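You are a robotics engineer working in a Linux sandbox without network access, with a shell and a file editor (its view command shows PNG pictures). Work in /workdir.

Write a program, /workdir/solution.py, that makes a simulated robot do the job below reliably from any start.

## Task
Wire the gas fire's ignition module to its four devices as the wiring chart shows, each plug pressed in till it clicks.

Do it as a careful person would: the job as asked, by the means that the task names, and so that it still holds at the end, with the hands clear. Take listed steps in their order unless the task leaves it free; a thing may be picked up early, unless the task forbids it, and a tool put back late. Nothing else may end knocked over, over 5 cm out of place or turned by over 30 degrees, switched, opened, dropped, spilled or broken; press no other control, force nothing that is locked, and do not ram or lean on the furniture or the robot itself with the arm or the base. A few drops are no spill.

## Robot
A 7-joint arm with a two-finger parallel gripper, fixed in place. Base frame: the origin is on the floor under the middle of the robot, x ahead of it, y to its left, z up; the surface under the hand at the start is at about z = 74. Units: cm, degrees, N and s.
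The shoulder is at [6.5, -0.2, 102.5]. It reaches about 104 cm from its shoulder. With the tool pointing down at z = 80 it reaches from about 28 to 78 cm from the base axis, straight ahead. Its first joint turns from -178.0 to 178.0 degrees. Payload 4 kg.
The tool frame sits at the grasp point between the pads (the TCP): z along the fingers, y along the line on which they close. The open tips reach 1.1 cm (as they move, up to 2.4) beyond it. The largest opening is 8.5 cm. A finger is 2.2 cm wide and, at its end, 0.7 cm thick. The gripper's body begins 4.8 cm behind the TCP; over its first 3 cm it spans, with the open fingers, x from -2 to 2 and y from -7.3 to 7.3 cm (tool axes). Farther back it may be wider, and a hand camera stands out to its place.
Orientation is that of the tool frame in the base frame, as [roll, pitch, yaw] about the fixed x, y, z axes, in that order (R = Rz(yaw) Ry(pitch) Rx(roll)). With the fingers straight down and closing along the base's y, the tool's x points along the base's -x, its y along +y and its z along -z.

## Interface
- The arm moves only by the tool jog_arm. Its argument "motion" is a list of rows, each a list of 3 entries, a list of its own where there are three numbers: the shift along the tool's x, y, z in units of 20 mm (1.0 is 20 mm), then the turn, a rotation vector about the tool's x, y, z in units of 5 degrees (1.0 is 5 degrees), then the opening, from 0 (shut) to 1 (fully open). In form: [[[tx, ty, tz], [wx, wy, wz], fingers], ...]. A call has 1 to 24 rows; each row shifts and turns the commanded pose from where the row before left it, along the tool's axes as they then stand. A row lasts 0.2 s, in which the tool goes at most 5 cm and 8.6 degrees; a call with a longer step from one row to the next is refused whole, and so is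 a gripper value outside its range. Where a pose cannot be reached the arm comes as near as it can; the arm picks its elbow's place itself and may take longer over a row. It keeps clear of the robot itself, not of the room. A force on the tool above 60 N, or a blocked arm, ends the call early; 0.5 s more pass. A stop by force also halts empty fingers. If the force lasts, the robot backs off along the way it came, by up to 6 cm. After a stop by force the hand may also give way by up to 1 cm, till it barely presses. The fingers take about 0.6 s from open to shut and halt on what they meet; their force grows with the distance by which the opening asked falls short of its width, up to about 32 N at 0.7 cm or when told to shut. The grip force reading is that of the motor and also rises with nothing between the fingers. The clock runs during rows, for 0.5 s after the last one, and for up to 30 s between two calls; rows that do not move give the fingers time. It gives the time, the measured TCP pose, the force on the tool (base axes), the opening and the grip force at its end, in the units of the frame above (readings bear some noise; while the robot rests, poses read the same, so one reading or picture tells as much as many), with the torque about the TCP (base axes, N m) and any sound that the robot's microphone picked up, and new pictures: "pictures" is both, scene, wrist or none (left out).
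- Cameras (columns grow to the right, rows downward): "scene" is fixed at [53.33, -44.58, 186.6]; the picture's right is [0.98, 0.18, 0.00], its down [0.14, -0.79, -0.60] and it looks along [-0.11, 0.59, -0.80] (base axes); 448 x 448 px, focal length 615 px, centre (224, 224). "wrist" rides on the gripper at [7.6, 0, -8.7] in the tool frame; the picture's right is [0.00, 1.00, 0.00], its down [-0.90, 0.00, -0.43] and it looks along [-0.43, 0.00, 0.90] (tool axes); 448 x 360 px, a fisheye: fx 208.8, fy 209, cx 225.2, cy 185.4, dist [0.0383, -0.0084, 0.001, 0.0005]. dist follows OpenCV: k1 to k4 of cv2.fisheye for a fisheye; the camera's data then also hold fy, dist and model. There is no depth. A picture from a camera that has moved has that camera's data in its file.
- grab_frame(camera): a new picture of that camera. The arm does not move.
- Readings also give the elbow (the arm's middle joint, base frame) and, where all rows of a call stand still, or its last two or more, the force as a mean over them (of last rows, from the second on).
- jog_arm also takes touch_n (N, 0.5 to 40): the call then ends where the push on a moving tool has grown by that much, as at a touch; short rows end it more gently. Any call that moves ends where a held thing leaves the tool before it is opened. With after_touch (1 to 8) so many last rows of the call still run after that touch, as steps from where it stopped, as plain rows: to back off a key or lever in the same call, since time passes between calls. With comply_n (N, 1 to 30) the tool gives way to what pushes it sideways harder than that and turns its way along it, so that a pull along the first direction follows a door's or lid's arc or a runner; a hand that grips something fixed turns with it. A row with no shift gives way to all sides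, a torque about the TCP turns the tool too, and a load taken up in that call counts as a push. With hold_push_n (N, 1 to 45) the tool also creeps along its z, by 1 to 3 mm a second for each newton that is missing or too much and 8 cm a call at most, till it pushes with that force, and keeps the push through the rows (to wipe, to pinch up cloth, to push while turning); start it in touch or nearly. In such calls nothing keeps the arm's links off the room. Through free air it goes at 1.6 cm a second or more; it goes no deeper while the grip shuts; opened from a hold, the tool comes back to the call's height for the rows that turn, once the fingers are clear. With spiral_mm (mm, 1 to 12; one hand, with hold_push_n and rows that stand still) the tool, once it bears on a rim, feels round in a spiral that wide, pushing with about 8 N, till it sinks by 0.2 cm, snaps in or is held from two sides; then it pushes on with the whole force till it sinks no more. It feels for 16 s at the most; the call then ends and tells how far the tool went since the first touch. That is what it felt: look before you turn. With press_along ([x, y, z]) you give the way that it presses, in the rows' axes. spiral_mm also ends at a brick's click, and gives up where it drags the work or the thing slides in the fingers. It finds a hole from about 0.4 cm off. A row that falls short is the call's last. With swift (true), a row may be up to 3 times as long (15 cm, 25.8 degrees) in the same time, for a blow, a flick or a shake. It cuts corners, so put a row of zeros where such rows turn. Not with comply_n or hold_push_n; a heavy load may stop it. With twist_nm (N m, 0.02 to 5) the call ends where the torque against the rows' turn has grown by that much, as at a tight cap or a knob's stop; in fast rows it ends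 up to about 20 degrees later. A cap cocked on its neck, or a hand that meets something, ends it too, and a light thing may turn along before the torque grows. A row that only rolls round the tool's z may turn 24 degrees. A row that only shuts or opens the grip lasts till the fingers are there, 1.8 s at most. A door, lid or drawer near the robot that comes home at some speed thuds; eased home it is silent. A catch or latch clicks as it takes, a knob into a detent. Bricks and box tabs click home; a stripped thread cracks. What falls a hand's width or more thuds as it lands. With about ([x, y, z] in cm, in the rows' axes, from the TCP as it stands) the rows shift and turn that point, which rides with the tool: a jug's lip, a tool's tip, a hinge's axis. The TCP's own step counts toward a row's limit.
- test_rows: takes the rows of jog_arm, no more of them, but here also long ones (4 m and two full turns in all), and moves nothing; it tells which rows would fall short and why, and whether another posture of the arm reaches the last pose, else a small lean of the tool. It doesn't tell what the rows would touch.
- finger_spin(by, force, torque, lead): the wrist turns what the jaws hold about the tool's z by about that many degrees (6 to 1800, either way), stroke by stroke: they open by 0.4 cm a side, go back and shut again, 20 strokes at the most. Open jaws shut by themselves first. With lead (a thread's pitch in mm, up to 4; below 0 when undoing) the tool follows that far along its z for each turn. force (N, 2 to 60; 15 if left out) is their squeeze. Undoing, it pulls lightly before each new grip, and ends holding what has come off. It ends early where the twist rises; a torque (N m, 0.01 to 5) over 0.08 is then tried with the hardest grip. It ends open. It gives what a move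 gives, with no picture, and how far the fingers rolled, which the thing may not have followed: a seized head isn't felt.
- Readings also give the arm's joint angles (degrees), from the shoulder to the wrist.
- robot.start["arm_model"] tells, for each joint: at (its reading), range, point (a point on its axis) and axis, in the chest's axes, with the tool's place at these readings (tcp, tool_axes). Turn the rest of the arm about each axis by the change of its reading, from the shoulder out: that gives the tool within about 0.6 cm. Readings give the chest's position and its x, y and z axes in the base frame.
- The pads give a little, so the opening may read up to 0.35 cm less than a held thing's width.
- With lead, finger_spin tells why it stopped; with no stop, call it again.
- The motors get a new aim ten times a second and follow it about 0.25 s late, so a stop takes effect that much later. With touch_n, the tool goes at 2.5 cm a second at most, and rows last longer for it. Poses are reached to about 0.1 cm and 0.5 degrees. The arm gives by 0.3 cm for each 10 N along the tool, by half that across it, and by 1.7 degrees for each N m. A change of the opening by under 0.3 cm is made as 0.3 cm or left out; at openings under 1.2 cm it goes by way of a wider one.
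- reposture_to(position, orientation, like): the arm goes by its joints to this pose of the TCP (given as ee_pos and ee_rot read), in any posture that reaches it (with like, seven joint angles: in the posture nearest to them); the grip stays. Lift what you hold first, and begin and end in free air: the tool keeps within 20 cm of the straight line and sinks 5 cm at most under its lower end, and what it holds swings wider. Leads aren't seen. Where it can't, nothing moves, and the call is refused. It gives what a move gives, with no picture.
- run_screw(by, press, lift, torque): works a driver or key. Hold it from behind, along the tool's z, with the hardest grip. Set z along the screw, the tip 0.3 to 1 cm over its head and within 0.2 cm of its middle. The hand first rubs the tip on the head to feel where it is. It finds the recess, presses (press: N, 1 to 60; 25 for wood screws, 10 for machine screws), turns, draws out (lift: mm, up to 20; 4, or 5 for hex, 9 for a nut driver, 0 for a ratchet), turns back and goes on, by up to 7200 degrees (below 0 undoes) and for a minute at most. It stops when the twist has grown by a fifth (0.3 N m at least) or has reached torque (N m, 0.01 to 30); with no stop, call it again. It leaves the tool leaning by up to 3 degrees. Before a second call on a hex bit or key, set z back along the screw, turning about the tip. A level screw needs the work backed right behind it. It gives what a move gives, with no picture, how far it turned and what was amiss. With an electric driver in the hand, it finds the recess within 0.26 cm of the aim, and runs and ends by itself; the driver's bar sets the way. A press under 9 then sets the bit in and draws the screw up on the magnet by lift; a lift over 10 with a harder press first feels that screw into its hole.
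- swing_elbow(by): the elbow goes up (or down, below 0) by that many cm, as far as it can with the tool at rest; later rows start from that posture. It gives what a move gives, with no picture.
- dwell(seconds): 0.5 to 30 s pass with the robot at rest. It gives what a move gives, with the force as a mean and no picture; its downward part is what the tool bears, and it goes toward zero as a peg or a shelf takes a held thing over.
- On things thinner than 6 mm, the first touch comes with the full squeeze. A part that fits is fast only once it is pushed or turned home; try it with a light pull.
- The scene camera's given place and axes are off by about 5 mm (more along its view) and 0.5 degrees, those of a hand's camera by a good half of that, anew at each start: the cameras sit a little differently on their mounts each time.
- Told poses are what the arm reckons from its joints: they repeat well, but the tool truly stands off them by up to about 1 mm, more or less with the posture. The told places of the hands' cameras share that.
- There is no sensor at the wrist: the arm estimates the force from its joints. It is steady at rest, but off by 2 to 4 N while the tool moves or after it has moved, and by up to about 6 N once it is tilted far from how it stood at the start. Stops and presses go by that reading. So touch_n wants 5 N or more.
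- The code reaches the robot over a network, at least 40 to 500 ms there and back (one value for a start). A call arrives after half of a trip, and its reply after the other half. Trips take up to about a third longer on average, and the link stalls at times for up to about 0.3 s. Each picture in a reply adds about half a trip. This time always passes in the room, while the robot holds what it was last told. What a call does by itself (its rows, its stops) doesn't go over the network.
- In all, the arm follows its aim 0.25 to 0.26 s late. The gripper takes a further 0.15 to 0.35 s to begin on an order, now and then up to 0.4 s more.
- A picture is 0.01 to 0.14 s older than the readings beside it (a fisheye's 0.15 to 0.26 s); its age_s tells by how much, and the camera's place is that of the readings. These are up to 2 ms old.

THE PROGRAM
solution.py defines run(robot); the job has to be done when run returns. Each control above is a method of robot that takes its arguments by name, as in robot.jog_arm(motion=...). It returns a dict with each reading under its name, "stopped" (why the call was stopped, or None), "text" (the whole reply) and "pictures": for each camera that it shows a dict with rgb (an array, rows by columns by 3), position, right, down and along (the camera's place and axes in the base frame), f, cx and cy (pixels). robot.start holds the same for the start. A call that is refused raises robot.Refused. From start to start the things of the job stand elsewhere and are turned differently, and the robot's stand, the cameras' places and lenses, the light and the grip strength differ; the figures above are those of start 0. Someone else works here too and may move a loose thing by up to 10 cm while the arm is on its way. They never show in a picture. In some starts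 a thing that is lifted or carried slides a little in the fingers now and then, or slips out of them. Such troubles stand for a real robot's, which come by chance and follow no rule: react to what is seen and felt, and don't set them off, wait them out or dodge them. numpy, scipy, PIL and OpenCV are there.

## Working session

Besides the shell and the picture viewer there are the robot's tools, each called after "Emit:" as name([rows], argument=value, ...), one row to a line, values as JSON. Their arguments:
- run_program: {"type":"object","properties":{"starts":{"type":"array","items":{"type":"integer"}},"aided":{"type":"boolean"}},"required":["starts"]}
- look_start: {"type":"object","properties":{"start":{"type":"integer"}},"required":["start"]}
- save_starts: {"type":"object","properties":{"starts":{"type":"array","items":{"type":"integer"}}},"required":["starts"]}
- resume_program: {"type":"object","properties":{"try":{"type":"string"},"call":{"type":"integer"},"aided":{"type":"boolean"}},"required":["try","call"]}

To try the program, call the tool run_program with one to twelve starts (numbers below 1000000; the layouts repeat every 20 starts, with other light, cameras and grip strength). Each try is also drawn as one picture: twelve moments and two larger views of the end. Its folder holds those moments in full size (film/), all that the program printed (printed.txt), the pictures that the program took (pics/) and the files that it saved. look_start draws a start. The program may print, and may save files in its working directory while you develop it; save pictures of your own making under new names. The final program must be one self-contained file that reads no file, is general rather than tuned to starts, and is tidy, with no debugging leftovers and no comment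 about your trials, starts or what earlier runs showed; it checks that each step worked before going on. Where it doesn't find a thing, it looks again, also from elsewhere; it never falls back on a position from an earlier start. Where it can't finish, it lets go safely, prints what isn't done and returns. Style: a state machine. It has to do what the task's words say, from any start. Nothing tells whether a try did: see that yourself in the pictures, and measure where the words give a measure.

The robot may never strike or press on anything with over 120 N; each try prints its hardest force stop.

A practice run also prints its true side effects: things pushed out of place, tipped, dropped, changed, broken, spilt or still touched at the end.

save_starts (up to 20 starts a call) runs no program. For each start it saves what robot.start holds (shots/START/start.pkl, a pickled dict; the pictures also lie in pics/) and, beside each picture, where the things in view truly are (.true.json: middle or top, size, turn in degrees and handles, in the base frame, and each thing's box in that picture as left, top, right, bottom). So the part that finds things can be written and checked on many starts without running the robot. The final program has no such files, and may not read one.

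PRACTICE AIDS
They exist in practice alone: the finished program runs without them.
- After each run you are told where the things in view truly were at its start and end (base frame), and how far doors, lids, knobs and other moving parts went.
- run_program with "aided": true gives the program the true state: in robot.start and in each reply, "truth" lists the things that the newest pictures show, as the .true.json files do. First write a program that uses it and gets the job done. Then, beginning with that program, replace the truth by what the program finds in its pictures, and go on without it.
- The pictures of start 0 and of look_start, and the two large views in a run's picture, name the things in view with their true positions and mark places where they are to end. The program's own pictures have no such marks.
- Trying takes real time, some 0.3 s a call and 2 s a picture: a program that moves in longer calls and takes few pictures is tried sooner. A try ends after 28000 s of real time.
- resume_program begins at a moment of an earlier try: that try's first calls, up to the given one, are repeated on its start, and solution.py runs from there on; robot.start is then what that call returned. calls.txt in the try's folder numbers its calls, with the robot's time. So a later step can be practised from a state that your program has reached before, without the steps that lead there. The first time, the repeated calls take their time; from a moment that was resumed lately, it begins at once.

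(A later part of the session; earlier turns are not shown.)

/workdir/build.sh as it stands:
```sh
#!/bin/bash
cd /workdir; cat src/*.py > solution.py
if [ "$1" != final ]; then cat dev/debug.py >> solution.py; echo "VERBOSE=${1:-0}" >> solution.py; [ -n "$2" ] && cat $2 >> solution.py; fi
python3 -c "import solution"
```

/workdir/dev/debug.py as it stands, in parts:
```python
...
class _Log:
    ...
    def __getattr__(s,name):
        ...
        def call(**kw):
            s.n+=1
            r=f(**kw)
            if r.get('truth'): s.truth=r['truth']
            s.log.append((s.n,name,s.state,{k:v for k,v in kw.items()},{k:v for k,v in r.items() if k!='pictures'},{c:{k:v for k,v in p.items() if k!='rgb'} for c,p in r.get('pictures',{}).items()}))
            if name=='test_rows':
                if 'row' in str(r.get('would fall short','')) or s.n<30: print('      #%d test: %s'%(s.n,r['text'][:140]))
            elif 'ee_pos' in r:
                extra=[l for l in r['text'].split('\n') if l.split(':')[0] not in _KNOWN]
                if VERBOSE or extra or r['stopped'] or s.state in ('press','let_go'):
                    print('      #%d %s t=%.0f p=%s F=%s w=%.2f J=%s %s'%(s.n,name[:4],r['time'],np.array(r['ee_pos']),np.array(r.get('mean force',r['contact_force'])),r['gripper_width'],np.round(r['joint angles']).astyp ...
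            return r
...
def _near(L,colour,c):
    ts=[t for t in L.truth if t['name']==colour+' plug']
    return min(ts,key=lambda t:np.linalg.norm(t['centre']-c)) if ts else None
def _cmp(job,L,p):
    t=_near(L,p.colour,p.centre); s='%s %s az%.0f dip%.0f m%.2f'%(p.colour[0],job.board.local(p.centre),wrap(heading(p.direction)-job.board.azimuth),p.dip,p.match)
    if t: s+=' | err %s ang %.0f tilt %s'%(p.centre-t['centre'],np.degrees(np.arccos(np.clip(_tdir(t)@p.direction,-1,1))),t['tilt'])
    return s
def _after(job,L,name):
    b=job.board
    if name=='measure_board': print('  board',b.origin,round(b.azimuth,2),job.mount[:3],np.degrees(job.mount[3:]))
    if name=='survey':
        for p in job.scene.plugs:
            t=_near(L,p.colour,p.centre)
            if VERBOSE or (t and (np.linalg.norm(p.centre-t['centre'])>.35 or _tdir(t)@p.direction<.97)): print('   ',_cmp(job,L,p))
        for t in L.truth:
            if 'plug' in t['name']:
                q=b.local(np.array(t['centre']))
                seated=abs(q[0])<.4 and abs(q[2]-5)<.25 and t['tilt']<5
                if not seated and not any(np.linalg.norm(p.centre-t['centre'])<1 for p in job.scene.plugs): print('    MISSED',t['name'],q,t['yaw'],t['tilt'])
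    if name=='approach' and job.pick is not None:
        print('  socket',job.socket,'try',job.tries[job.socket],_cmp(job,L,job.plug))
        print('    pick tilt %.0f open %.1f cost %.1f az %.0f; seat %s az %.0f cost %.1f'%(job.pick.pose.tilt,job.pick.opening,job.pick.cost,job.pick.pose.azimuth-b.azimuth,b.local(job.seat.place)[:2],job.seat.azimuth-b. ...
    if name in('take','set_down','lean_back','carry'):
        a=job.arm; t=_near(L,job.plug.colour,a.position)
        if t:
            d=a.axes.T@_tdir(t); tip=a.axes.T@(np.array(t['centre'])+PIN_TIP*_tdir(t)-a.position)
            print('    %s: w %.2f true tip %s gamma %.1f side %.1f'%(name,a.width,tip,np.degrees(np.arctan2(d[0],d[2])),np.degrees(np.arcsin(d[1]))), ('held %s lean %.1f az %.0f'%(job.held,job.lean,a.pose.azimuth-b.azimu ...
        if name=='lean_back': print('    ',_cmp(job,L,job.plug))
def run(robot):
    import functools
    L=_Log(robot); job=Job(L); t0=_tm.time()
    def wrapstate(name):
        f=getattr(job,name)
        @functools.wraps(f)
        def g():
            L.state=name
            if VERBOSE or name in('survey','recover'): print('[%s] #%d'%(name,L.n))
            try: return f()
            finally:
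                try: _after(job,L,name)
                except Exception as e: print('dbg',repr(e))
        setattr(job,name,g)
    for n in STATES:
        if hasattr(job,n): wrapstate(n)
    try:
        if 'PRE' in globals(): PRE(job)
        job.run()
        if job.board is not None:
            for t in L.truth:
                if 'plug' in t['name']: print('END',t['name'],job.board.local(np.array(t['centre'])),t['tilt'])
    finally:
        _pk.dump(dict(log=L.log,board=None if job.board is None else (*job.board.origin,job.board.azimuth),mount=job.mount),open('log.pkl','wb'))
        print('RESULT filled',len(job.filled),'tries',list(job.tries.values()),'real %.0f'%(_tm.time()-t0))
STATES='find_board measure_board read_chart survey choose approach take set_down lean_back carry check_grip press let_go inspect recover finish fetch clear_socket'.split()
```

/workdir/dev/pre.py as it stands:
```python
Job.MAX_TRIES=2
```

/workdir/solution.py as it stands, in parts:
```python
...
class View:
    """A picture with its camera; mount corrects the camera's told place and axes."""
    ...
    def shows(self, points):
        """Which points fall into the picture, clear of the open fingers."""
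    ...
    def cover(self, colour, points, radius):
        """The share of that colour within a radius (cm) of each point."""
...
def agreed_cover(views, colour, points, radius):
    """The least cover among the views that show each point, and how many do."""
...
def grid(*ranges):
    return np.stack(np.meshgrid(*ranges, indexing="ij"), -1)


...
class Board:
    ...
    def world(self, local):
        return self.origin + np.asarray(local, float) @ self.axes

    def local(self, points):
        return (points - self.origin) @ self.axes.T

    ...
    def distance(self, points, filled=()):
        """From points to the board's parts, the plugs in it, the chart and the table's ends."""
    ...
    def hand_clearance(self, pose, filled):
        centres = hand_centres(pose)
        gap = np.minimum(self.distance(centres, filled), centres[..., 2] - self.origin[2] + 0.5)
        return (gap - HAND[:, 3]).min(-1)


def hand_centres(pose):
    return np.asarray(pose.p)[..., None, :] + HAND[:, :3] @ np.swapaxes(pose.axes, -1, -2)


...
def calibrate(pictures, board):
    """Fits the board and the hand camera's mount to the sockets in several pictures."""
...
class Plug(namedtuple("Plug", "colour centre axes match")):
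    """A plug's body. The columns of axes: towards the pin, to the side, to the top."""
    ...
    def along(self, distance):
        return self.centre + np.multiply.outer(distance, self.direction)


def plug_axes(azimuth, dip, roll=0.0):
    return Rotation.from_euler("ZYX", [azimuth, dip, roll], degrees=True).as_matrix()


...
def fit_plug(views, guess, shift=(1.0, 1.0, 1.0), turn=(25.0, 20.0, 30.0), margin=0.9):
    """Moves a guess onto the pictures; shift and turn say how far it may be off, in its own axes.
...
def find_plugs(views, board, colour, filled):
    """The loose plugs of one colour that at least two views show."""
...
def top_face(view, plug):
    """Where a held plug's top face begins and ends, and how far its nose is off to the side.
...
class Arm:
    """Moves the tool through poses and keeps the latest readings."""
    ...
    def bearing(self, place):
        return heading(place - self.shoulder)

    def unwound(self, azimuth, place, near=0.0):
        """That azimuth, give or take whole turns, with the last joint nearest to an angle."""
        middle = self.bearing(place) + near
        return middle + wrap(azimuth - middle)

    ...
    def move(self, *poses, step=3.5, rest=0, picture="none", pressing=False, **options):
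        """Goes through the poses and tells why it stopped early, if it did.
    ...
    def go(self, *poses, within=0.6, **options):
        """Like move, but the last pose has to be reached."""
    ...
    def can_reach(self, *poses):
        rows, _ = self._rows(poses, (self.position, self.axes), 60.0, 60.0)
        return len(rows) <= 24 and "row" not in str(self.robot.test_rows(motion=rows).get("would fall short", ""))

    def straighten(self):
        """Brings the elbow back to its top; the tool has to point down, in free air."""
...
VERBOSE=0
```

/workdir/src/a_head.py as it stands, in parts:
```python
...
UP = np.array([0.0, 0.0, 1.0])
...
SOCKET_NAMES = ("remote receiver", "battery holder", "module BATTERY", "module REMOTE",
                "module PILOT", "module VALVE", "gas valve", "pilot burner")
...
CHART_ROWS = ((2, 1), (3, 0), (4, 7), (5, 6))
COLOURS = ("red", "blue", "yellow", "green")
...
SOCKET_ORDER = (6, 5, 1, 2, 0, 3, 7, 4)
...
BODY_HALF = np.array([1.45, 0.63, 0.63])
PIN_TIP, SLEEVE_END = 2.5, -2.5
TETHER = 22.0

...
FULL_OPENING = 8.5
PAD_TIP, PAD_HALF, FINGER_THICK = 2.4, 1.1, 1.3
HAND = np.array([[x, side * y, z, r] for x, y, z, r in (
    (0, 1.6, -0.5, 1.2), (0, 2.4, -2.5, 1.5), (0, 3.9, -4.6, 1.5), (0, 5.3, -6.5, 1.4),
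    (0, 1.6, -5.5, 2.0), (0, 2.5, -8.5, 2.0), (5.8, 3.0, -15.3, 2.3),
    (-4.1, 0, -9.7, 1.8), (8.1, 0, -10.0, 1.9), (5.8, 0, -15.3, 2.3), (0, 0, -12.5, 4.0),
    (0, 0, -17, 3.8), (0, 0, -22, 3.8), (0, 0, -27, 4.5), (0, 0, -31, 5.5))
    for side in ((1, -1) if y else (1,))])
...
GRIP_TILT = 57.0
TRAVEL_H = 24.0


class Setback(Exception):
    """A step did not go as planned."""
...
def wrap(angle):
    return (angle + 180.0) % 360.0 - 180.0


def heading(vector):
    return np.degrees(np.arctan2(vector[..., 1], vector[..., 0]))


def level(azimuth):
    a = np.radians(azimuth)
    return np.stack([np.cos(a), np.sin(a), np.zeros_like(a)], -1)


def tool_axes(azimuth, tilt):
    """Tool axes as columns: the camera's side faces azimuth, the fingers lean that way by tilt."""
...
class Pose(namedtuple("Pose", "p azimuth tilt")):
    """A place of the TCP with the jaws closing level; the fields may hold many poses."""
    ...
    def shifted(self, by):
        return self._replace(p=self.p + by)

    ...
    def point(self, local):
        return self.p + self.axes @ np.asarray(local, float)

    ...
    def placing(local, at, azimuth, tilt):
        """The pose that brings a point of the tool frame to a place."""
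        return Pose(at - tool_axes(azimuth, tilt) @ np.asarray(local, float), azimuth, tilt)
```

```bash
cd /workdir; cat > src/d_plan.py <<'E'

# ---------------------------------------------------------------- planning

Pick = namedtuple("Pick", "pose opening cost")
Seat = namedtuple("Seat", "place azimuth straight cost")
Route = namedtuple("Route", "socket plug start seats cost")


class Grip(namedtuple("Grip", "centre angle")):
    """A plug in the jaws: its middle in the tool frame, and its angle from the fingers."""

    @property
    def axes(self):
        return plug_axes(0.0, self.angle - 90.0)

    @property
    def tip(self):
        return self.centre + PIN_TIP * self.axes[:, 0]

    @property
    def reserve(self):
        """How far the plug's front stands out beyond the pads."""
        return (self.centre - [PAD_HALF, 0, PAD_TIP]) @ self.axes[:, 0] + BODY_HALF[0]

    def plug(self, colour, arm):
        return Plug(colour, arm.position + arm.axes @ self.centre, arm.axes @ self.axes, 0.0)

    def lying(self, place, azimuth):
        return Pose.placing(self.centre, place, azimuth, 90.0 - self.angle)

    def standing(self, place, azimuth):
        return Pose.placing(self.tip, place, azimuth, -self.angle)


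def lowest_corner(tilt):
    return np.array([-PAD_HALF * np.sign(tilt), 0.0, PAD_TIP])


def pad_pose(place, azimuth, tilt, lift=0.2):
    """The pads round a plug that lies flat at a place, their lowest corner lift over its underside."""
    lean = np.sin(np.radians(tilt))
    height = lift - BODY_HALF[2] + PAD_HALF * abs(lean)
    return Pose.placing([0, 0, PAD_TIP], place + height * UP + 0.15 * lean * level(azimuth), azimuth, tilt)


USUAL_GRIP = Grip(-pad_pose(np.zeros(3), 0.0, GRIP_TILT).p @ tool_axes(0.0, GRIP_TILT), 90.0 - GRIP_TILT)


class Scene:
    """What lies about, as one round of pictures shows it."""

    def __init__(self, views, board, filled):
        self.views, self.board = views, board
        self.filled = {socket: colour for socket, colour in filled.items() if self.stands_in(socket, colour)}
        loose = [colour for colour in COLOURS if list(self.filled.values()).count(colour) < 2]
        self.plugs = [plug for colour in loose for plug in find_plugs(views, board, colour, self.filled)]

    def stands_in(self, socket, colour):
        """Whether a plug of that colour stands in the socket."""
        points = self.board.socket(socket) + np.outer([0.7, 1.5, 2.3], UP)
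        covers = [view.cover(colour, points, 0.35).min() for view in self.views if view.shows(points).all()]
        return len(covers) < 2 or np.median(covers) > 0.4

    def cable(self, points, colours=COLOURS):
        """How surely a lead passes through each point."""
        return np.max([agreed_cover(self.views, colour, points, 0.2)[0] for colour in colours], axis=0)

    def covered(self, socket):
        """Whether a lead lies on the socket."""
        around = np.arange(-0.8, 0.81, 0.2)
        return self.cable(self.board.socket(socket) + grid(around, around, [0.2, 0.5, 0.8])).max() > 0.5

    def others(self, plug):
        return [other for other in self.plugs if np.linalg.norm(other.centre - plug.centre) > 0.8]

    def plug_gap(self, points, apart_from):
        """From points to the nearest other loose plug."""
        spines = [plug.along(np.linspace(-1.8, 1.8, 5)) for plug in self.others(apart_from)]
        if not spines:
            return np.full(points.shape[:-1], 99.0)
        return np.linalg.norm(points[..., None, :] - np.concatenate(spines), axis=-1).min(-1) - 0.75

    def other_end(self, plug):
        """Where a plug's lead comes from, and whether it is plugged in there."""
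        for socket, colour in self.filled.items():
            if colour == plug.colour:
                return self.board.socket(socket), True
        return next((other.centre for other in self.others(plug) if other.colour == plug.colour),
                    plug.along(-15.0)), False


def plan_picks(scene, arm, plug):
    """Ways to take a plug from above, the best first."""
    board, picks = scene.board, []
    table = board.origin[2]
    azimuth = arm.unwound(heading(plug.direction), plug.centre)
    spin = Rotation.from_rotvec(np.radians(plug.dip) * level(azimuth + 90.0))
    for tilt in (0.0, -12.0, 12.0, -25.0, 25.0, -40.0):
        if not -26 < tilt + plug.dip < GRIP_TILT + 3:
            continue
        for opening, slide, lift in grid([3.0, 2.3], [-0.15, -0.6, 0.4], [0.22, 0.55]).reshape(-1, 3):
            flat = pad_pose(np.zeros(3), azimuth, tilt + plug.dip, lift)
            pose = Pose(plug.along(slide) + spin.apply(flat.p), azimuth, tilt)
            pose = pose.shifted(max(table + 0.2 - pose.point(lowest_corner(tilt))[2], 0) * UP)
            across = np.linspace(0.85, opening / 2 + 0.75, 5)
            tips = pose.p + grid(np.linspace(-PAD_HALF, PAD_HALF, 5), np.r_[across, -across],
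                                 [PAD_TIP]).reshape(-1, 3) @ pose.axes.T
            room = min(board.hand_clearance(pose, scene.filled), board.distance(tips, scene.filled).min() + 0.5)
            slack = min(arm.slack(pose), arm.slack(pose.shifted(4 * UP)))
            if room < 0.5 or slack < 2:
                continue
            under = tips * [1, 1, 0] + (table + 0.2) * UP
            cables = np.mean((scene.cable(under) > 0.5) & (tips[:, 2] < table + 0.5))
            cost = (abs(tilt) / 25 + abs(slide + 0.15) + 3 * (lift - 0.22) + (3.0 - opening) + 15 * cables
                    + 12 * max(0.2 - scene.plug_gap(tips, plug).min(), 0) + 3 * max(1.5 - room, 0)
                    + 0.3 * max(15 - slack, 0))
            picks.append(Pick(pose, opening, cost))
    return sorted(picks, key=lambda pick: pick.cost)


def plan_leans(scene, arm, socket, grip, straight):
    """Azimuths in which the hand could press a plug into a socket, and what each costs.

    straight is the azimuth, whole turns counted, at which the lead would leave without a bend."""
    board = scene.board
    place = board.socket(socket)
    azimuth = arm.bearing(place) + np.arange(-165.0, 166.0, 7.5)
    pose = grip.standing(place - UP, azimuth)
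    slack = np.minimum(arm.slack(pose), arm.slack(pose.shifted(8 * UP)))
    room = board.hand_clearance(pose, scene.filled)
    centres = hand_centres(pose)
    crowd = sum((np.linalg.norm(centres - board.socket(k) - 7 * UP, axis=-1) - HAND[:, 3] < 3).sum(1)
                for k in scene.filled)
    cost = 0.25 * np.maximum(15 - slack, 0) + 2 * np.maximum(1.5 - room, 0) + 0.25 * crowd
    cost[(slack < 3) | (room < 0.3)] = np.inf
    bend = np.abs(azimuth - np.asarray(straight)[..., None])
    return azimuth, cost + bend / 150 + (np.maximum(bend - 70, 0) / 45) ** 2


def plan_seats(scene, arm, plug, start, socket):
    """Clear spots of the table, and headings, at which the hand can lean back; the best first.

    start is the pose in which the plug is taken. The plug must not be turned so that its lead winds."""
    board = scene.board
    source, tethered = scene.other_end(plug)
    options = grid(np.arange(10.0, 28.1, 1.5), np.arange(-36.0, 36.1, 2.0), np.arange(0.0, 360.0, 15.0)).reshape(-1, 3)
    place = board.world(np.c_[options[:, :2], np.full(len(options), BODY_HALF[2])])
    azimuth = arm.unwound(board.azimuth + options[:, 2], place)
    leaning = pad_pose(place, azimuth, GRIP_TILT)
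    slack = np.min([arm.slack(leaning), arm.slack(leaning.shifted(6 * UP)),
                    arm.slack(pad_pose(place, azimuth, 0.0))], axis=0)
    keep = (slack > 6) & (np.abs(azimuth - arm.bearing(place)) < 155)
    keep &= (np.linalg.norm(place - plug.centre, axis=1) < 12) | (np.linalg.norm(place - board.socket(socket), axis=1) < 27)
    if tethered:
        keep &= np.linalg.norm(place - 5.0 * level(azimuth) - source, axis=1) < TETHER - 2
    place, azimuth, slack = place[keep], azimuth[keep], slack[keep]
    room = np.min([board.hand_clearance(pad_pose(place, azimuth, tilt), scene.filled)
                   for tilt in (0.0, 30.0, GRIP_TILT)], axis=0)
    foot = grid(np.arange(-3.6, 3.1, 0.6), np.arange(-1.8, 1.9, 0.6)).reshape(-1, 2)
    foot = (place[:, None] + foot[:, :1] * level(azimuth)[:, None]
            + foot[:, 1:] * level(azimuth + 90.0)[:, None] - 0.45 * UP)
    own = np.linalg.norm(foot - plug.along(-1.5), axis=-1) < 6.0
    others = [colour for colour in COLOURS if colour != plug.colour]
    clutter = (scene.cable(foot, others) > 0.35).sum(1) + 0.5 * ((scene.cable(foot, [plug.colour]) > 0.35) & ~own).sum(1)
    bend = wrap(start.azimuth - heading(plug.centre - source))
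    straight = start.azimuth - bend + wrap(heading(place - source) - heading(plug.centre - source))
    at_socket = straight + wrap(heading(board.socket(socket) - source) - heading(place - source))
    leans, lean_cost = plan_leans(scene, arm, socket, USUAL_GRIP, at_socket)
    cost = (2.0 * np.minimum(clutter, 5) + 4 * np.maximum(1.5 - scene.plug_gap(foot, plug).min(1), 0)
            + 0.04 * np.linalg.norm(place - plug.centre, axis=1) + ((azimuth - straight - 0.7 * bend) / 50) ** 2
            + 0.08 * np.maximum(np.linalg.norm(place - board.socket(socket), axis=1) - 19, 0)
            + 0.3 * np.maximum(9 - np.linalg.norm(place - source, axis=1), 0)
            + 0.15 * np.maximum(20 - slack, 0) + np.maximum(2.0 - room, 0)
            + 0.2 * np.maximum(14 - board.local(place)[:, 0], 0)
            + (lean_cost + np.abs(leans - azimuth[:, None]) / 200).min(1))
    cost[room < 0.8] = np.inf
    return [Seat(place[k], azimuth[k], at_socket[k], cost[k]) for k in np.argsort(cost)[:200] if np.isfinite(cost[k])]


def plan_routes(scene, arm, socket, colour):
    """Ways from the table to a socket, for each plug of its colour and each winding of the wrist."""
    for plug in scene.plugs:
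        picks = plan_picks(scene, arm, plug) if plug.colour == colour else []
        for turns in (-360.0, 0.0, 360.0) if picks else ():
            start = picks[0].pose._replace(azimuth=picks[0].pose.azimuth + turns)
            wound = abs(start.azimuth - arm.bearing(start.p))
            seats = plan_seats(scene, arm, plug, start, socket) if wound < 190 else []
            if seats:
                far = np.linalg.norm(plug.centre - scene.board.socket(socket))
                cost = picks[0].cost + seats[0].cost + max(wound - 165, 0) / 8 + 0.03 * far
                yield Route(socket, plug, start, seats, cost)

E
cat > src/e_job.py <<'E'

# ---------------------------------------------------------------- the job

class Job:
    """A state machine: each state is a method that returns the next one."""
    MAX_TRIES = 8

    def __init__(self, robot):
        self.robot, self.arm = robot, Arm(robot)
        self.board, self.mount, self.scene = None, np.zeros(6), None
        self.wanted = {socket: colour for colour, row in zip(COLOURS, CHART_ROWS) for socket in row}
        self.filled = {}
        self.tries = dict.fromkeys(SOCKET_ORDER, 0)
        self.route = self.plug = self.pick = self.seat = self.grip = self.face = self.lean = None
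        self.way_back, self.regrips = [], 0

    def run(self):
        state = self.find_board
        while state is not None:
            try:
                state = state()
            except (Setback, self.robot.Refused) as trouble:
                print(f"{state.__name__}: {trouble}")
                state = self.recover if state != self.recover else None

    # -- helpers

    def view(self):
        return View(self.arm.reply["pictures"]["wrist"], self.mount)

    def over(self, u, v, h, turn=0.0, tilt=0.0):
        """A pose over the table, drawn towards the robot as far as the arm needs it."""
        place = self.board.world([u, v, h])
        while True:
            pose = Pose(place, self.arm.unwound(self.board.azimuth + turn, place), tilt)
            if self.arm.slack(pose) > 10 or np.linalg.norm((place - self.arm.shoulder)[:2]) < 45:
                return pose
            place = place - level(self.arm.bearing(place))

    def rise(self):
        """Up to the travelling height, the fingers pointing down."""
        now = self.arm.pose
        u, v, h = self.board.local(now.p)
        if h < TRAVEL_H - 1:
            top = self.over(min(u, 22.0), v, TRAVEL_H)._replace(azimuth=now.azimuth)
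            self.arm.move(now.shifted(min(8.0, TRAVEL_H - h) * UP), top)

    def holding(self):
        return self.arm.opening == 0 and 0.9 < self.arm.width < 2.1

    def depth(self):
        """How far the held plug's pin reaches below the face of its socket."""
        return self.board.socket(self.route.socket)[2] - self.arm.pose.point(self.grip.tip)[2]

    # -- states

    def find_board(self):
        for camera in ("scene", "wrist"):
            self.board = find_board(View(self.robot.start["pictures"][camera]))
            if self.board:
                return self.measure_board
        return self.finish

    def measure_board(self):
        self.rise()
        self.arm.go(self.over(12, 0, TRAVEL_H))
        self.arm.straighten()
        pictures = []
        for place in ((2, 10, 15, -75, 10), (2, -2, 15, -80, -10), (0, -14, 14, 0, 0), (3, 12, 14, 0, -15),
                      (2, 2, 15, 80, -10), (2, -12, 15, 75, 10)):
            pose = self.over(*place)
            if self.arm.slack(pose) < 5:
                pose = pose._replace(tilt=0.0)
            self.arm.move(pose, picture="wrist")
            pictures.append(self.arm.reply["pictures"]["wrist"])
        result = calibrate(pictures, self.board)
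        if result is None:
            return self.finish
        self.board, self.mount = result
        return self.survey

    def survey(self):
        self.arm.opening = FULL_OPENING
        self.rise()
        side = 1 if self.board.local(self.arm.position)[1] > 0 else -1
        views = []
        for u, v in ((-1, 11), (-1, -11), (14, -21), (12, 0), (14, 21)):
            self.arm.move(self.over(u, v * side, TRAVEL_H), step=4.5, picture="wrist")
            views.append(self.view())
        self.arm.straighten()
        self.scene = Scene(views, self.board, self.filled)
        self.filled = self.scene.filled
        return self.choose

    def choose(self):
        waiting = [k for k in SOCKET_ORDER if k not in self.filled and self.tries[k] < self.MAX_TRIES]
        if not waiting:
            return self.finish
        best, least = None, np.inf
        for rank, socket in enumerate(waiting):
            handicap = 4.0 * rank + 2.0 * self.tries[socket] + 20.0 * self.scene.covered(socket)
            for route in plan_routes(self.scene, self.arm, socket, self.wanted[socket]) if handicap < least else ():
                if handicap + route.cost < least:
                    best, least = route, handicap + route.cost
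        if best is None:
            self.tries[waiting[0]] += 1
            raise Setback("no plug to take")
        self.route, self.way_back, self.regrips = best, [], 0
        self.tries[best.socket] += 1
        return self.approach

    def approach(self):
        arm, (_, plug, start, seats, _) = self.arm, self.route
        u, v, _ = self.board.local(start.p)
        arm.opening = 5.0
        hover = start.shifted(4.5 * UP)
        arm.go(self.over(min(u, 24.0), v, TRAVEL_H)._replace(azimuth=start.azimuth), hover.shifted(4 * UP), hover,
               picture="wrist")
        plug, _ = fit_plug([self.view()] + [view for view in self.scene.views if view.shows(plug.centre)],
                           plug, shift=(0.4, 0.4, 0.3), turn=(20.0, 8.0, 8.0))
        if plug.match < 0.55:
            raise Setback("the plug is no longer there")
        self.plug = settled(plug, self.board)
        picks = plan_picks(self.scene, arm, self.plug)
        if not picks:
            raise Setback("no way to take the plug")
        pose = picks[0].pose
        pose = pose._replace(azimuth=start.azimuth + wrap(pose.azimuth - start.azimuth))
        self.pick = picks[0]._replace(pose=pose)
        for self.seat in seats[:40:4]:
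            place, azimuth = self.seat.place, self.seat.azimuth
            if arm.can_reach(pose, pose.shifted(4 * UP), pad_pose(place + 3 * UP, azimuth, 0.0),
                             *(pad_pose(place, azimuth, tilt) for tilt in (0.0, 30.0, GRIP_TILT)),
                             pad_pose(place + 6 * UP, azimuth, GRIP_TILT)):
                return self.take
        raise Setback("the arm cannot follow the plan")

    def take(self):
        arm, pose = self.arm, self.pick.pose
        arm.opening = self.pick.opening
        arm.go(pose.shifted(2.0 * UP), rest=2, within=0.12)
        if arm.move(pose, step=0.5, touch_n=7) and arm.position[2] > pose.p[2] + 0.45:
            raise Setback("the fingers landed on something")
        arm.grip(0)
        if not self.holding():
            raise Setback("the jaws missed the plug")
        self.grip = Grip(arm.axes.T @ (self.plug.centre - arm.position) * [1, 0, 1],
                         90.0 - arm.pose.tilt - self.plug.dip)
        return self.set_down

    def set_down(self):
        arm, seat, now = self.arm, self.seat, self.arm.pose
        down = self.grip.lying(seat.place, seat.azimuth)
        down = down.shifted(max(self.board.origin[2] + 0.2 - down.point(lowest_corner(down.tilt))[2], 0) * UP)
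        way = np.linspace(now.point(self.grip.centre), seat.place, 12) + 2.5 * UP
        lift = 3.0 if self.board.distance(way, self.filled).min() > 2.5 else 9.5
        height = max(now.p[2] + 1.0, down.p[2] + lift)
        arm.go(now.shifted((height - now.p[2]) * UP), down.shifted((height - down.p[2]) * UP), down.shifted(1.5 * UP),
               step=2.5, within=0.3)
        if not self.holding():
            raise Setback("the plug slipped out")
        if arm.move(down, step=0.5, touch_n=7) and arm.position[2] > down.p[2] + 0.9:
            raise Setback("the plug landed on something")
        return self.lean_back

    def lean_back(self):
        arm, seat = self.arm, self.seat
        self.regrips += 1
        if self.regrips > 5:
            raise Setback("the plug will not sit well in the jaws")
        arm.grip(max(arm.width, 1.3) + 0.4)
        first = arm.pose.tilt
        arm.go(*(pad_pose(seat.place, seat.azimuth, tilt)
                 for tilt in np.linspace(first, GRIP_TILT, int(abs(GRIP_TILT - first) / 7) + 2)), within=0.15)
        arm.grip(0, picture="wrist")
        return self.check_grip

    def check_grip(self):
        arm, seat = self.arm, self.seat
        flat = Plug(self.plug.colour, seat.place, plug_axes(seat.azimuth, 0.0), 0.0)
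        face = top_face(self.view(), flat)
        if face is None or arm.width < 0.3:
            raise Setback("the plug is not in the jaws")
        ahead = face[0] - FACE_FRONT
        self.grip = Grip(arm.axes.T @ (flat.along(ahead) - arm.position) * [1, 0, 1], 90.0 - arm.pose.tilt)
        if not (0.25 < self.grip.reserve < 1.25 and abs(face[2]) < 0.15 and self.holding() and arm.width < 1.5):
            self.seat = seat._replace(place=flat.along(np.clip(ahead, -1.5, 1.5)))
            return self.lean_back
        self.face = face - [ahead, ahead, 0.0]
        return self.carry

    def carry(self):
        arm, now, grip = self.arm, self.arm.pose, self.grip
        place = self.board.socket(self.route.socket)
        azimuths, costs = plan_leans(self.scene, arm, self.route.socket, grip, self.seat.straight)
        costs += np.abs(azimuths - now.azimuth) / 200
        for self.lean in azimuths[np.argsort(costs)[:min(12, np.isfinite(costs).sum())]]:
            lifted = now.shifted(4 * UP)
            midway = (lifted.point(grip.tip) + place) / 2
            midway[2] = place[2] + 5.5
            way = [lifted, Pose.placing(grip.tip, midway, (now.azimuth + self.lean) / 2, 0.0),
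                   grip.standing(place + 5.5 * UP, self.lean)]
            if arm.can_reach(*way, grip.standing(place - 1.8 * UP, self.lean)):
                break
        else:
            raise Setback("the arm cannot bring the plug to its socket")
        self.way_back = way[::-1]
        arm.go(*way, step=2.5)
        return self.aim

    def aim(self):
        arm = self.arm
        arm.go(self.grip.standing(self.board.socket(self.route.socket) + 1.5 * UP, self.lean),
               step=1.0, within=0.1, picture="wrist")
        face = top_face(self.view(), self.grip.plug(self.plug.colour, arm)) if self.holding() else None
        if face is None:
            raise Setback("the plug slipped out")
        front, rear, side = face - self.face
        slide = front if abs(front - rear) < 0.25 else min(front, rear, key=abs)
        self.grip = self.grip._replace(centre=self.grip.centre + self.grip.axes @ [slide, 1.4 * side, 0.0])
        if not 0.15 < self.grip.reserve < 1.6 or abs(side) > 0.25:
            print("aim: the plug has slid in the jaws")
            return self.bring_back
        return self.press

    def press(self):
        arm = self.arm
        arm.heard = ""
        for ahead, aside in FEELING_PATTERN:
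            place = (self.board.socket(self.route.socket) + ahead * level(self.lean) + aside * level(self.lean + 90.0))
            hover = self.grip.standing(place + 0.8 * UP, self.lean)
            arm.go(hover._replace(p=np.array([*arm.position[:2], hover.p[2]])), hover, step=0.6, rest=2, within=0.1)
            idle = arm.force[2]
            arm.move(hover.shifted(-1.5 * UP), step=0.3, touch_n=7)
            most = 0.0
            for _ in range(10):
                arm.move(hover._replace(p=arm.aim[0] - 0.3 * UP), pressing=True, rest=2)
                force = arm.force[2] - idle
                if "snap" in arm.heard and force > min(max(most + 6, 20), 45):
                    self.filled[self.route.socket] = self.plug.colour
                    return self.let_go
                if "snap" not in arm.heard:
                    most = force
                    if force > 48 or (force > 12 and self.depth() < 0.25):
                        break
            if self.depth() > 0.25:
                print("press: no click")
                return self.bring_back
        print("press: the pin finds no hole")
        return self.bring_back

    def let_go(self):
        arm = self.arm
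        arm.move(arm.pose, pressing=True)
        arm.grip(2.2)
        now = arm.pose
        arm.move(now.shifted(-5.0 * now.axes[:, 2]), step=0.8, touch_n=8)
        return self.survey

    def bring_back(self):
        arm, way, self.way_back = self.arm, self.way_back, []
        nearest = int(np.argmin([np.linalg.norm(pose.p - arm.position) for pose in way]))
        arm.go(arm.pose.shifted(1.5 * UP), *way[nearest:], step=2.5)
        self.regrips += 1
        return self.set_down

    def recover(self):
        arm = self.arm
        if arm.opening == 0 and arm.width > 0.2 and self.way_back:
            return self.bring_back
        arm.grip(max(arm.opening, 3.0))
        arm.move(arm.pose.shifted(3 * UP))
        return self.survey

    def finish(self):
        for socket in SOCKET_ORDER:
            if socket not in self.filled:
                print(f"Not done: the {self.wanted[socket]} plug is not in the {SOCKET_NAMES[socket]} socket.")
        return None


def settled(plug, board):
    """A plug that is measured as nearly flat on the table lies flat on it."""
    if abs(plug.dip) > 6 or board.local(plug.centre)[2] > BODY_HALF[2] + 0.2:
        return plug
    centre = np.array([*plug.centre[:2], board.origin[2] + BODY_HALF[2]])
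    return plug._replace(centre=centre, axes=plug_axes(heading(plug.direction), 0.0))


def run(robot):
    Job(robot).run()
E
python3 - <<'E'
h=open('/workdir/src/a_head.py').read()
h=h.replace("PIN_TIP, SLEEVE_END = 2.5, -2.5\n","PIN_TIP, FACE_FRONT, SLEEVE_END = 2.5, 1.5, -2.5\n")
h=h.replace("TRAVEL_H = 24.0\n","TRAVEL_H = 24.0\n# Where the pin feels for its hole: offsets along the hand's lean and across it.\nFEELING_PATTERN = ((0, 0), (0.3, 0), (-0.3, 0), (0, 0.3), (0, -0.3), (0.6, 0), (-0.6, 0))\n")
open('/workdir/src/a_head.py','w').write(h)
d=open('/workdir/dev/debug.py').read()
a=d.index("    if name=='approach'"); b=d.index("def run(robot)")
d=d[:a]+'''    if name=='survey':
        print('    t=%.0f filled'%job.arm.reply['time'],sorted(job.filled),'covered',[k for k in range(8) if k not in job.filled and job.scene.covered(k)],'h',[(t['name'][0],round(t['centre'][2]-79,1),t['tilt']) for t in L.truth if 'plug' in t['name'] and abs(b.local(np.array(t['centre']))[0])<.6 and t['tilt']<30 and (abs(t['centre'][2]-79)>.05 or t['tilt']>3)])
    if name=='approach' and job.pick is not None:
        r=job.route
        print('  SOCKET',r.socket,'try',job.tries[r.socket],_cmp(job,L,job.plug),'cost %.1f'%r.cost)
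        print('    pick tilt %.0f open %.1f cost %.1f az %.0f; seat %s az %.0f straight %.0f cost %.1f'%(job.pick.pose.tilt,job.pick.opening,job.pick.cost,job.pick.pose.azimuth-b.azimuth,b.local(job.seat.place)[:2],job.seat.azimuth-b.azimuth,job.seat.straight-b.azimuth,job.seat.cost))
    if name in('check_grip','aim'):
        a=job.arm; g=job.grip.plug(job.plug.colour,a); t=_near(L,job.plug.colour,g.centre)
        face=top_face(job.view(),g) if 'wrist' in a.reply.get('pictures',{}) else None
        print('    %s #%d: w %.2f reserve %.2f face %s'%(name,L.n,a.width,job.grip.reserve,face),('true off %s tilt %s'%(g.axes.T@(t['centre']-g.centre),t['tilt']) if t else ''),'lean %.0f'%(job.lean-b.azimuth) if name=='aim' else '')
    if name=='press':
        print('    press:',' '.join('%.2f/%.0f%s'%(job.board.socket(job.route.socket)[2]-(np.array(r['ee_pos'])+Rotation.from_euler('xyz',r['ee_rot'],degrees=True).apply(job.grip.tip))[2],r.get('mean force',r['contact_force'])[2],('!' if 'heard' in r['text'] else '')+('s' if r['stopped'] else '')) for n,_,st,_,r,_ in L.log if n>L.first and 'ee_pos' in r))
'''+d[b:]
d=d.replace("L.state=name\n","L.state=name; L.first=L.n\n").replace("if VERBOSE or extra or r['stopped'] or s.state in ('press','let_go'):","if VERBOSE or ((extra or r['stopped']) and not (s.state=='press' and all('heard: snap' in l or 'as much as was asked' in l for l in extra))):")
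d=d.replace("check_grip press","check_grip aim bring_back press").replace(" or s.n<30","")
open('/workdir/dev/debug.py','w').write(d)
E
echo 'def PRE(job): Job.MAX_TRIES=3' > dev/pre.py; ./build.sh 0 dev/pre.py; python3 -c "
import solution as S; g=S.USUAL_GRIP; print(g, g.tip, g.reserve, g.axes)"; cat dev/t2.py
```

```text
Grip(centre=array([-0.48,  0.  ,  2.56]), angle=33.0) [0.88 0.   4.66] 0.7250964762916567 [[ 0.54 -0.   -0.84]
 [ 0.    1.   -0.  ]
 [ 0.84  0.    0.54]]
import sys,glob; sys.path.insert(0,'dev')
from lib0 import *
for s in range(20):
    c=start(s)['pictures']['wrist']; t=json.load(open(f'shots/{s}/pics/000_wrist.true.json'))['things']
    im=c['rgb'].astype(np.float32); out={}
    B=pickle.load(open('dev/boards.pkl','rb'))[s]
    for x in t:
        if 'plug' in x['name'] and 'box' in x:
            uv=np.round(project(c,np.array(x['centre'])+[0,0,.3])-.5).astype(int)
            if not(2<uv[0]<445 and 2<uv[1]<357): continue
            pa=im[uv[1]-2:uv[1]+3,uv[0]-2:uv[0]+3].reshape(-1,3); p=pa[np.argmax(pa.max(1)-pa.min(1))]
            if x['name'][0] not in out or np.ptp(p)>np.ptp(out[x['name'][0]]): out[x['name'][0]]=p.astype(int)
    px=im[20:200,60:390].reshape(-1,3); sat=np.ptp(px,axis=1)/(px.max(1)+1); m=(sat<.3)&(px.max(1)>100)
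    print(s,np.median(px[m],0),{k:tuple(map(int,v)) for k,v in out.items()})
```

```bash
cd /workdir; sed -i 's/return plug_axes(0.0, self.angle - 90.0)/return plug_axes(0.0, self.angle - 90.0, 180.0)/' src/d_plan.py; ./build.sh 0 dev/pre.py
```

```text
(no output)
```

Emit:
run_program(starts=[2,1], aided=true)

```text
start 2: the program ran to its end; ended at 769 s after 383 calls; force stops 0; side effects: none; picture: runs/009_start2/film.png
truly, at the start (base frame, cm): red lead middle [56.8, -20.7, 74.3]; red plug middle [46.7, -15.1, 74.6], turned -90.0 degrees; red plug middle [46.6, -26.1, 74.6], turned -90.0 degrees; blue lead middle [62.2, -1.6, 74.3]; blue plug middle [52.1, 4.1, 74.6], turned -91.0 degrees; blue plug middle [51.9, -6.9, 74.6], turned -91.0 degrees; yellow lead middle [58.6, 11.8, 74.3]; yellow plug middle [51.2, 20.7, 74.6], turned -112.0 degrees; yellow plug middle [47.1, 10.5, 74.6], turned -112.0 degrees; green lead middle [60.1, -28.3, 74.4]; green plug middle [51.3, -20.9, 74.6], turned -102.0 degrees; green plug middle [49.1, -31.6, 74.6], turned -102.0 degrees
truly, at the end (base frame, cm): red lead middle [34.3, 0.0, 80.4]; red plug middle [31.3, -3.8, 79.1], turned -69.0 degrees; red plug middle [31.3, 3.6, 79.1], turned -179.0 degrees; blue lead middle [33.6, 2.5, 81.9]; blue plug middle [31.3, 12.5, 79.0], turned -154.0 degrees; blue plug middle [31.3, -7.9, 79.0], turned 148.0 degrees; yellow lead middle [30.6, -20.1, 82.5]; yellow plug middle [31.3, -32.5, 79.0], turned -23.0 degrees; yellow plug middle [31.3, -12.1, 79.0], turned 95.0 degrees; green lead middle [28.5, -17.5, 86.5]; green plug middle [31.3, -16.3, 79.0], turned 64.0 degrees; green plug middle [31.3, -23.5, 79.0], turned -65.0 degrees;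 wiring chart middle [80.6, -9.5, 87.3], turned -83.0 degrees
-1.36 -0.09] true off [0.04 0.02 0.08] tilt 90 
    aim #295: w 1.33 reserve 0.77 face [ 1.5  -1.26 -0.13] true off [ 0.13 -0.01  0.03] tilt 1 lean -112
    press: -0.75/1 0.36/1s 0.36/6 0.59/8 0.85/8! 0.86/14 0.85/21
[survey] #305
    t=645 filled [0, 1, 2, 3, 5, 6, 7] covered [] h [('r', 0.1, 2), ('r', 0.1, 2)]
  SOCKET 4 try 1 y [12.75  1.85  0.86] az54 dip9 m0.87 | err [ 0.02 -0.04 -0.05] ang 0 tilt 81 cost 4.4
    pick tilt 0 open 3.0 cost 0.0 az 54; seat [17.5 -6. ] az 60 straight 90 cost 4.0
    check_grip #321: w 1.33 reserve 1.67 face [ 1.5  -1.39 -0.03] true off [0.03 0.01 0.08] tilt 90 
    check_grip #324: w 1.33 reserve 1.71 face [ 1.5  -1.41 -0.04] true off [0.03 0.02 0.08] tilt 90 
    check_grip #327: w 1.33 reserve 1.54 face [ 1.5  -1.39  0.03] true off [ 0.06 -0.04  0.08] tilt 90 
    check_grip #330: w 1.33 reserve 1.31 face [ 1.5  -1.41  0.03] true off [0.04 0.05 0.08] tilt 90 
    check_grip #333: w 1.33 reserve 1.45 face [ 1.5  -1.44  0.05] true off [0.04 0.   0.08] tilt 90 
lean_back: the plug will not sit well in the jaws
[recover] #333
[survey] #335
    t=699 filled [0, 1, 2, 3, 5, 6, 7] covered [] h [('r', 0.1, 2), ('r', 0.1, 2)]
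  SOCKET 4 try 2 y [19.26 -2.47  0.63] az38 dip-0 m0.83 | err [-0.08 -0.09  0.02] ang 0 tilt 90 cost 4.3
    pick tilt 0 open 3.0 cost 0.0 az 38; seat [17.5 -6. ] az 60 straight 90 cost 3.8
    check_grip #351: w 1.33 reserve 1.77 face [ 1.5  -1.41 -0.14] true off [ 0.03 -0.04  0.08] tilt 90 
    check_grip #354: w 1.33 reserve 1.73 face [ 1.5  -1.4  -0.09] true off [ 0.07 -0.09  0.08] tilt 90 
    check_grip #357: w 1.33 reserve 1.33 face [ 1.5  -1.41  0.07] true off [0.07 0.11 0.08] tilt 90 
    check_grip #360: w 1.33 reserve 1.49 face [ 1.5  -1.44  0.04] true off [0.05 0.01 0.08] tilt 90 
    check_grip #363: w 1.33 reserve 1.22 face [ 1.5  -1.39  0.02] true off [0.03 0.05 0.08] tilt 90 
    aim #366: w 1.27 reserve 1.39 face [ 1.5  -1.47  0.04] true off [-0.05  0.06  0.1 ] tilt 3 lean 4
    press: -0.81/0 0.43/0s 0.44/7 0.51/11 0.59/16 0.95/15! 1.04/20 1.04/28
[survey] #377
    t=769 filled [0, 1, 2, 3, 4, 5, 6, 7] covered [] h [('r', 0.1, 2), ('r', 0.1, 2)]
END red plug [0.02 6.26 5.11] 2
END red plug [-0.01 13.66  5.11] 2
END blue plug [-0.03 22.56  5.01] 0
END blue plug [0.03 2.16 5.01] 0
END yellow plug [  0.1  -22.44   5.01] 0
END yellow plug [ 0.04 -2.04  5.01] 0
END green plug [ 0.05 -6.24  5.01] 0
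END green plug [  0.07 -13.44   5.01] 0
RESULT filled 8 tries [1, 1, 1, 1, 3, 1, 1, 2] real 919

start 1: the program ran to its end; ended at 965 s after 426 calls; force stops 0; side effects: none; picture: runs/009_start1/film.png
truly, at the start (base frame, cm): red lead middle [67.0, 34.9, 74.3]; red plug middle [55.9, 31.5, 74.6], turned -45.0 degrees; red plug middle [63.8, 23.8, 74.6], turned -45.0 degrees; blue lead middle [46.5, 48.1, 74.3]; blue plug middle [37.3, 41.1, 74.6], turned -24.0 degrees; blue plug middle [47.3, 36.6, 74.6], turned -24.0 degrees; yellow lead middle [43.7, 55.4, 74.4]; yellow plug middle [32.2, 57.2, 74.6], turned -70.0 degrees; yellow plug middle [35.9, 46.8, 74.7], turned -71.0 degrees; green lead middle [77.9, 20.3, 74.3]; green plug middle [66.8, 17.2, 74.6], turned -46.0 degrees; green plug middle [74.4, 9.2, 74.6], turned -46.0 degrees
truly, at the end (base frame, cm): red lead middle [34.4, 26.7, 79.9]; red plug middle [35.4, 23.1, 79.0], turned -134.0 degrees; red plug middle [30.2, 28.2, 79.1], turned -109.0 degrees; blue lead middle [24.1, 40.2, 77.0]; blue plug middle [31.7, 37.1, 74.9], turned -145.0 degrees; blue plug middle [24.0, 34.5, 79.1], turned -88.0 degrees; yellow lead middle [47.5, 10.2, 88.0]; yellow plug middle [55.7, 2.7, 79.0], turned 25.0 degrees; yellow plug middle [41.3, 17.1, 79.0], turned 145.0 degrees; green lead middle [76.0, 18.5, 74.3]; green plug middle [66.6, 17.3, 74.6], turned -34.0 degrees; green plug middle [73.6, 4.4, 74.6], turned -15.0 degrees; wiring chart middle [72.8, 54.6, 87.3], turned -39.0 degrees
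  press: -0.81/-0 0.33/5 0.44/11 0.49/13 0.92/12! 0.96/17 0.97/20
[survey] #355
    b [ 7.34 18.87  1.  ] az-101 dip0 m0.89 | err [0.07 0.01 0.23] ang 179 tilt 90
    t=840 filled [0, 1, 2, 7] covered [] h [('r', 0.1, 2), ('b', 0.1, 3)]
  SOCKET 4 try 1 y [12.09  3.28  0.85] az63 dip8 m0.86 | err [ 0.12 -0.1   0.08] ang 0 tilt 82 cost 1.8
    pick tilt 0 open 3.0 cost 0.0 az 63; seat [17.5 -6. ] az 60 straight 90 cost 1.4
    check_grip #371: w 1.36 reserve 1.64 face [ 1.48 -1.28 -0.65] true off [ 0.22 -0.46  0.04] tilt 89 
    check_grip #374: w 1.36 reserve 1.62 face [ 1.5  -1.37 -0.51] true off [ 0.26 -0.29 -0.06] tilt 90 
    check_grip #377: w 1.36 reserve 1.64 face [ 1.5  -1.37 -0.53] true off [ 0.23 -0.39 -0.06] tilt 89 
    check_grip #380: w 1.28 reserve 1.28 face [ 1.5  -1.37 -0.03] true off [ 0.24  0.01 -0.06] tilt 90 
    check_grip #383: w 1.28 reserve 0.91 face [ 1.5  -1.38 -0.02] true off [ 0.23  0.01 -0.06] tilt 90 
    aim #386: w 1.33 reserve 0.85 face [ 1.5  -1.32 -0.09] true off [ 0.27 -0.02 -0.14] tilt 1 lean 11
    press: -0.76/-3 -0.87/-3 -0.75/-2 0.23/-3s 0.23/2 0.26/8 0.36/12 0.68/14! 0.81/16 0.84/22
[survey] #399
    b [ 7.34 18.83  1.04] az-100 dip-2 m0.89 | err [ 0.09 -0.02  0.27] ang 178 tilt 90
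    t=920 filled [0, 1, 2, 4, 7] covered [] h [('r', 0.1, 2), ('b', 0.1, 3)]
choose: no plug to take
[recover] #405
[survey] #407
    b [ 7.35 18.84  1.02] az-100 dip-0 m0.86 | err [ 0.09 -0.    0.25] ang 179 tilt 90
    t=935 filled [0, 1, 2, 4, 7] covered [] h [('r', 0.1, 2), ('b', 0.1, 3)]
choose: no plug to take
[recover] #412
[survey] #414
    b [ 7.33 18.87  1.  ] az-101 dip-0 m0.86 | err [0.06 0.   0.23] ang 179 tilt 90
    t=950 filled [0, 1, 2, 4, 7] covered [] h [('r', 0.1, 2), ('b', 0.1, 3)]
choose: no plug to take
[recover] #419
[survey] #421
    b [ 7.33 18.87  1.03] az-101 dip0 m0.87 | err [0.06 0.   0.26] ang 179 tilt 90
    t=965 filled [0, 1, 2, 4, 7] covered [] h [('r', 0.1, 2), ('b', 0.1, 3)]
Not done: the green plug is not in the gas valve socket.
Not done: the green plug is not in the module VALVE socket.
Not done: the blue plug is not in the module REMOTE socket.
END red plug [0.05 6.37 4.87] 0
END red plug [-0.05 13.65  4.97] 2
END blue plug [ 7.29 18.91  0.77] 90
END blue plug [-0.   22.49  4.97] 3
END yellow plug [  0.06 -22.41   4.87] 1
END yellow plug [ 0.   -2.04  4.87] 1
END green plug [ 18.09 -19.74   0.47] 90
END green plug [ 13.96 -33.82   0.47] 90
RESULT filled 5 tries [3, 3, 1, 1, 1, 3, 1, 1] real 1105
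```

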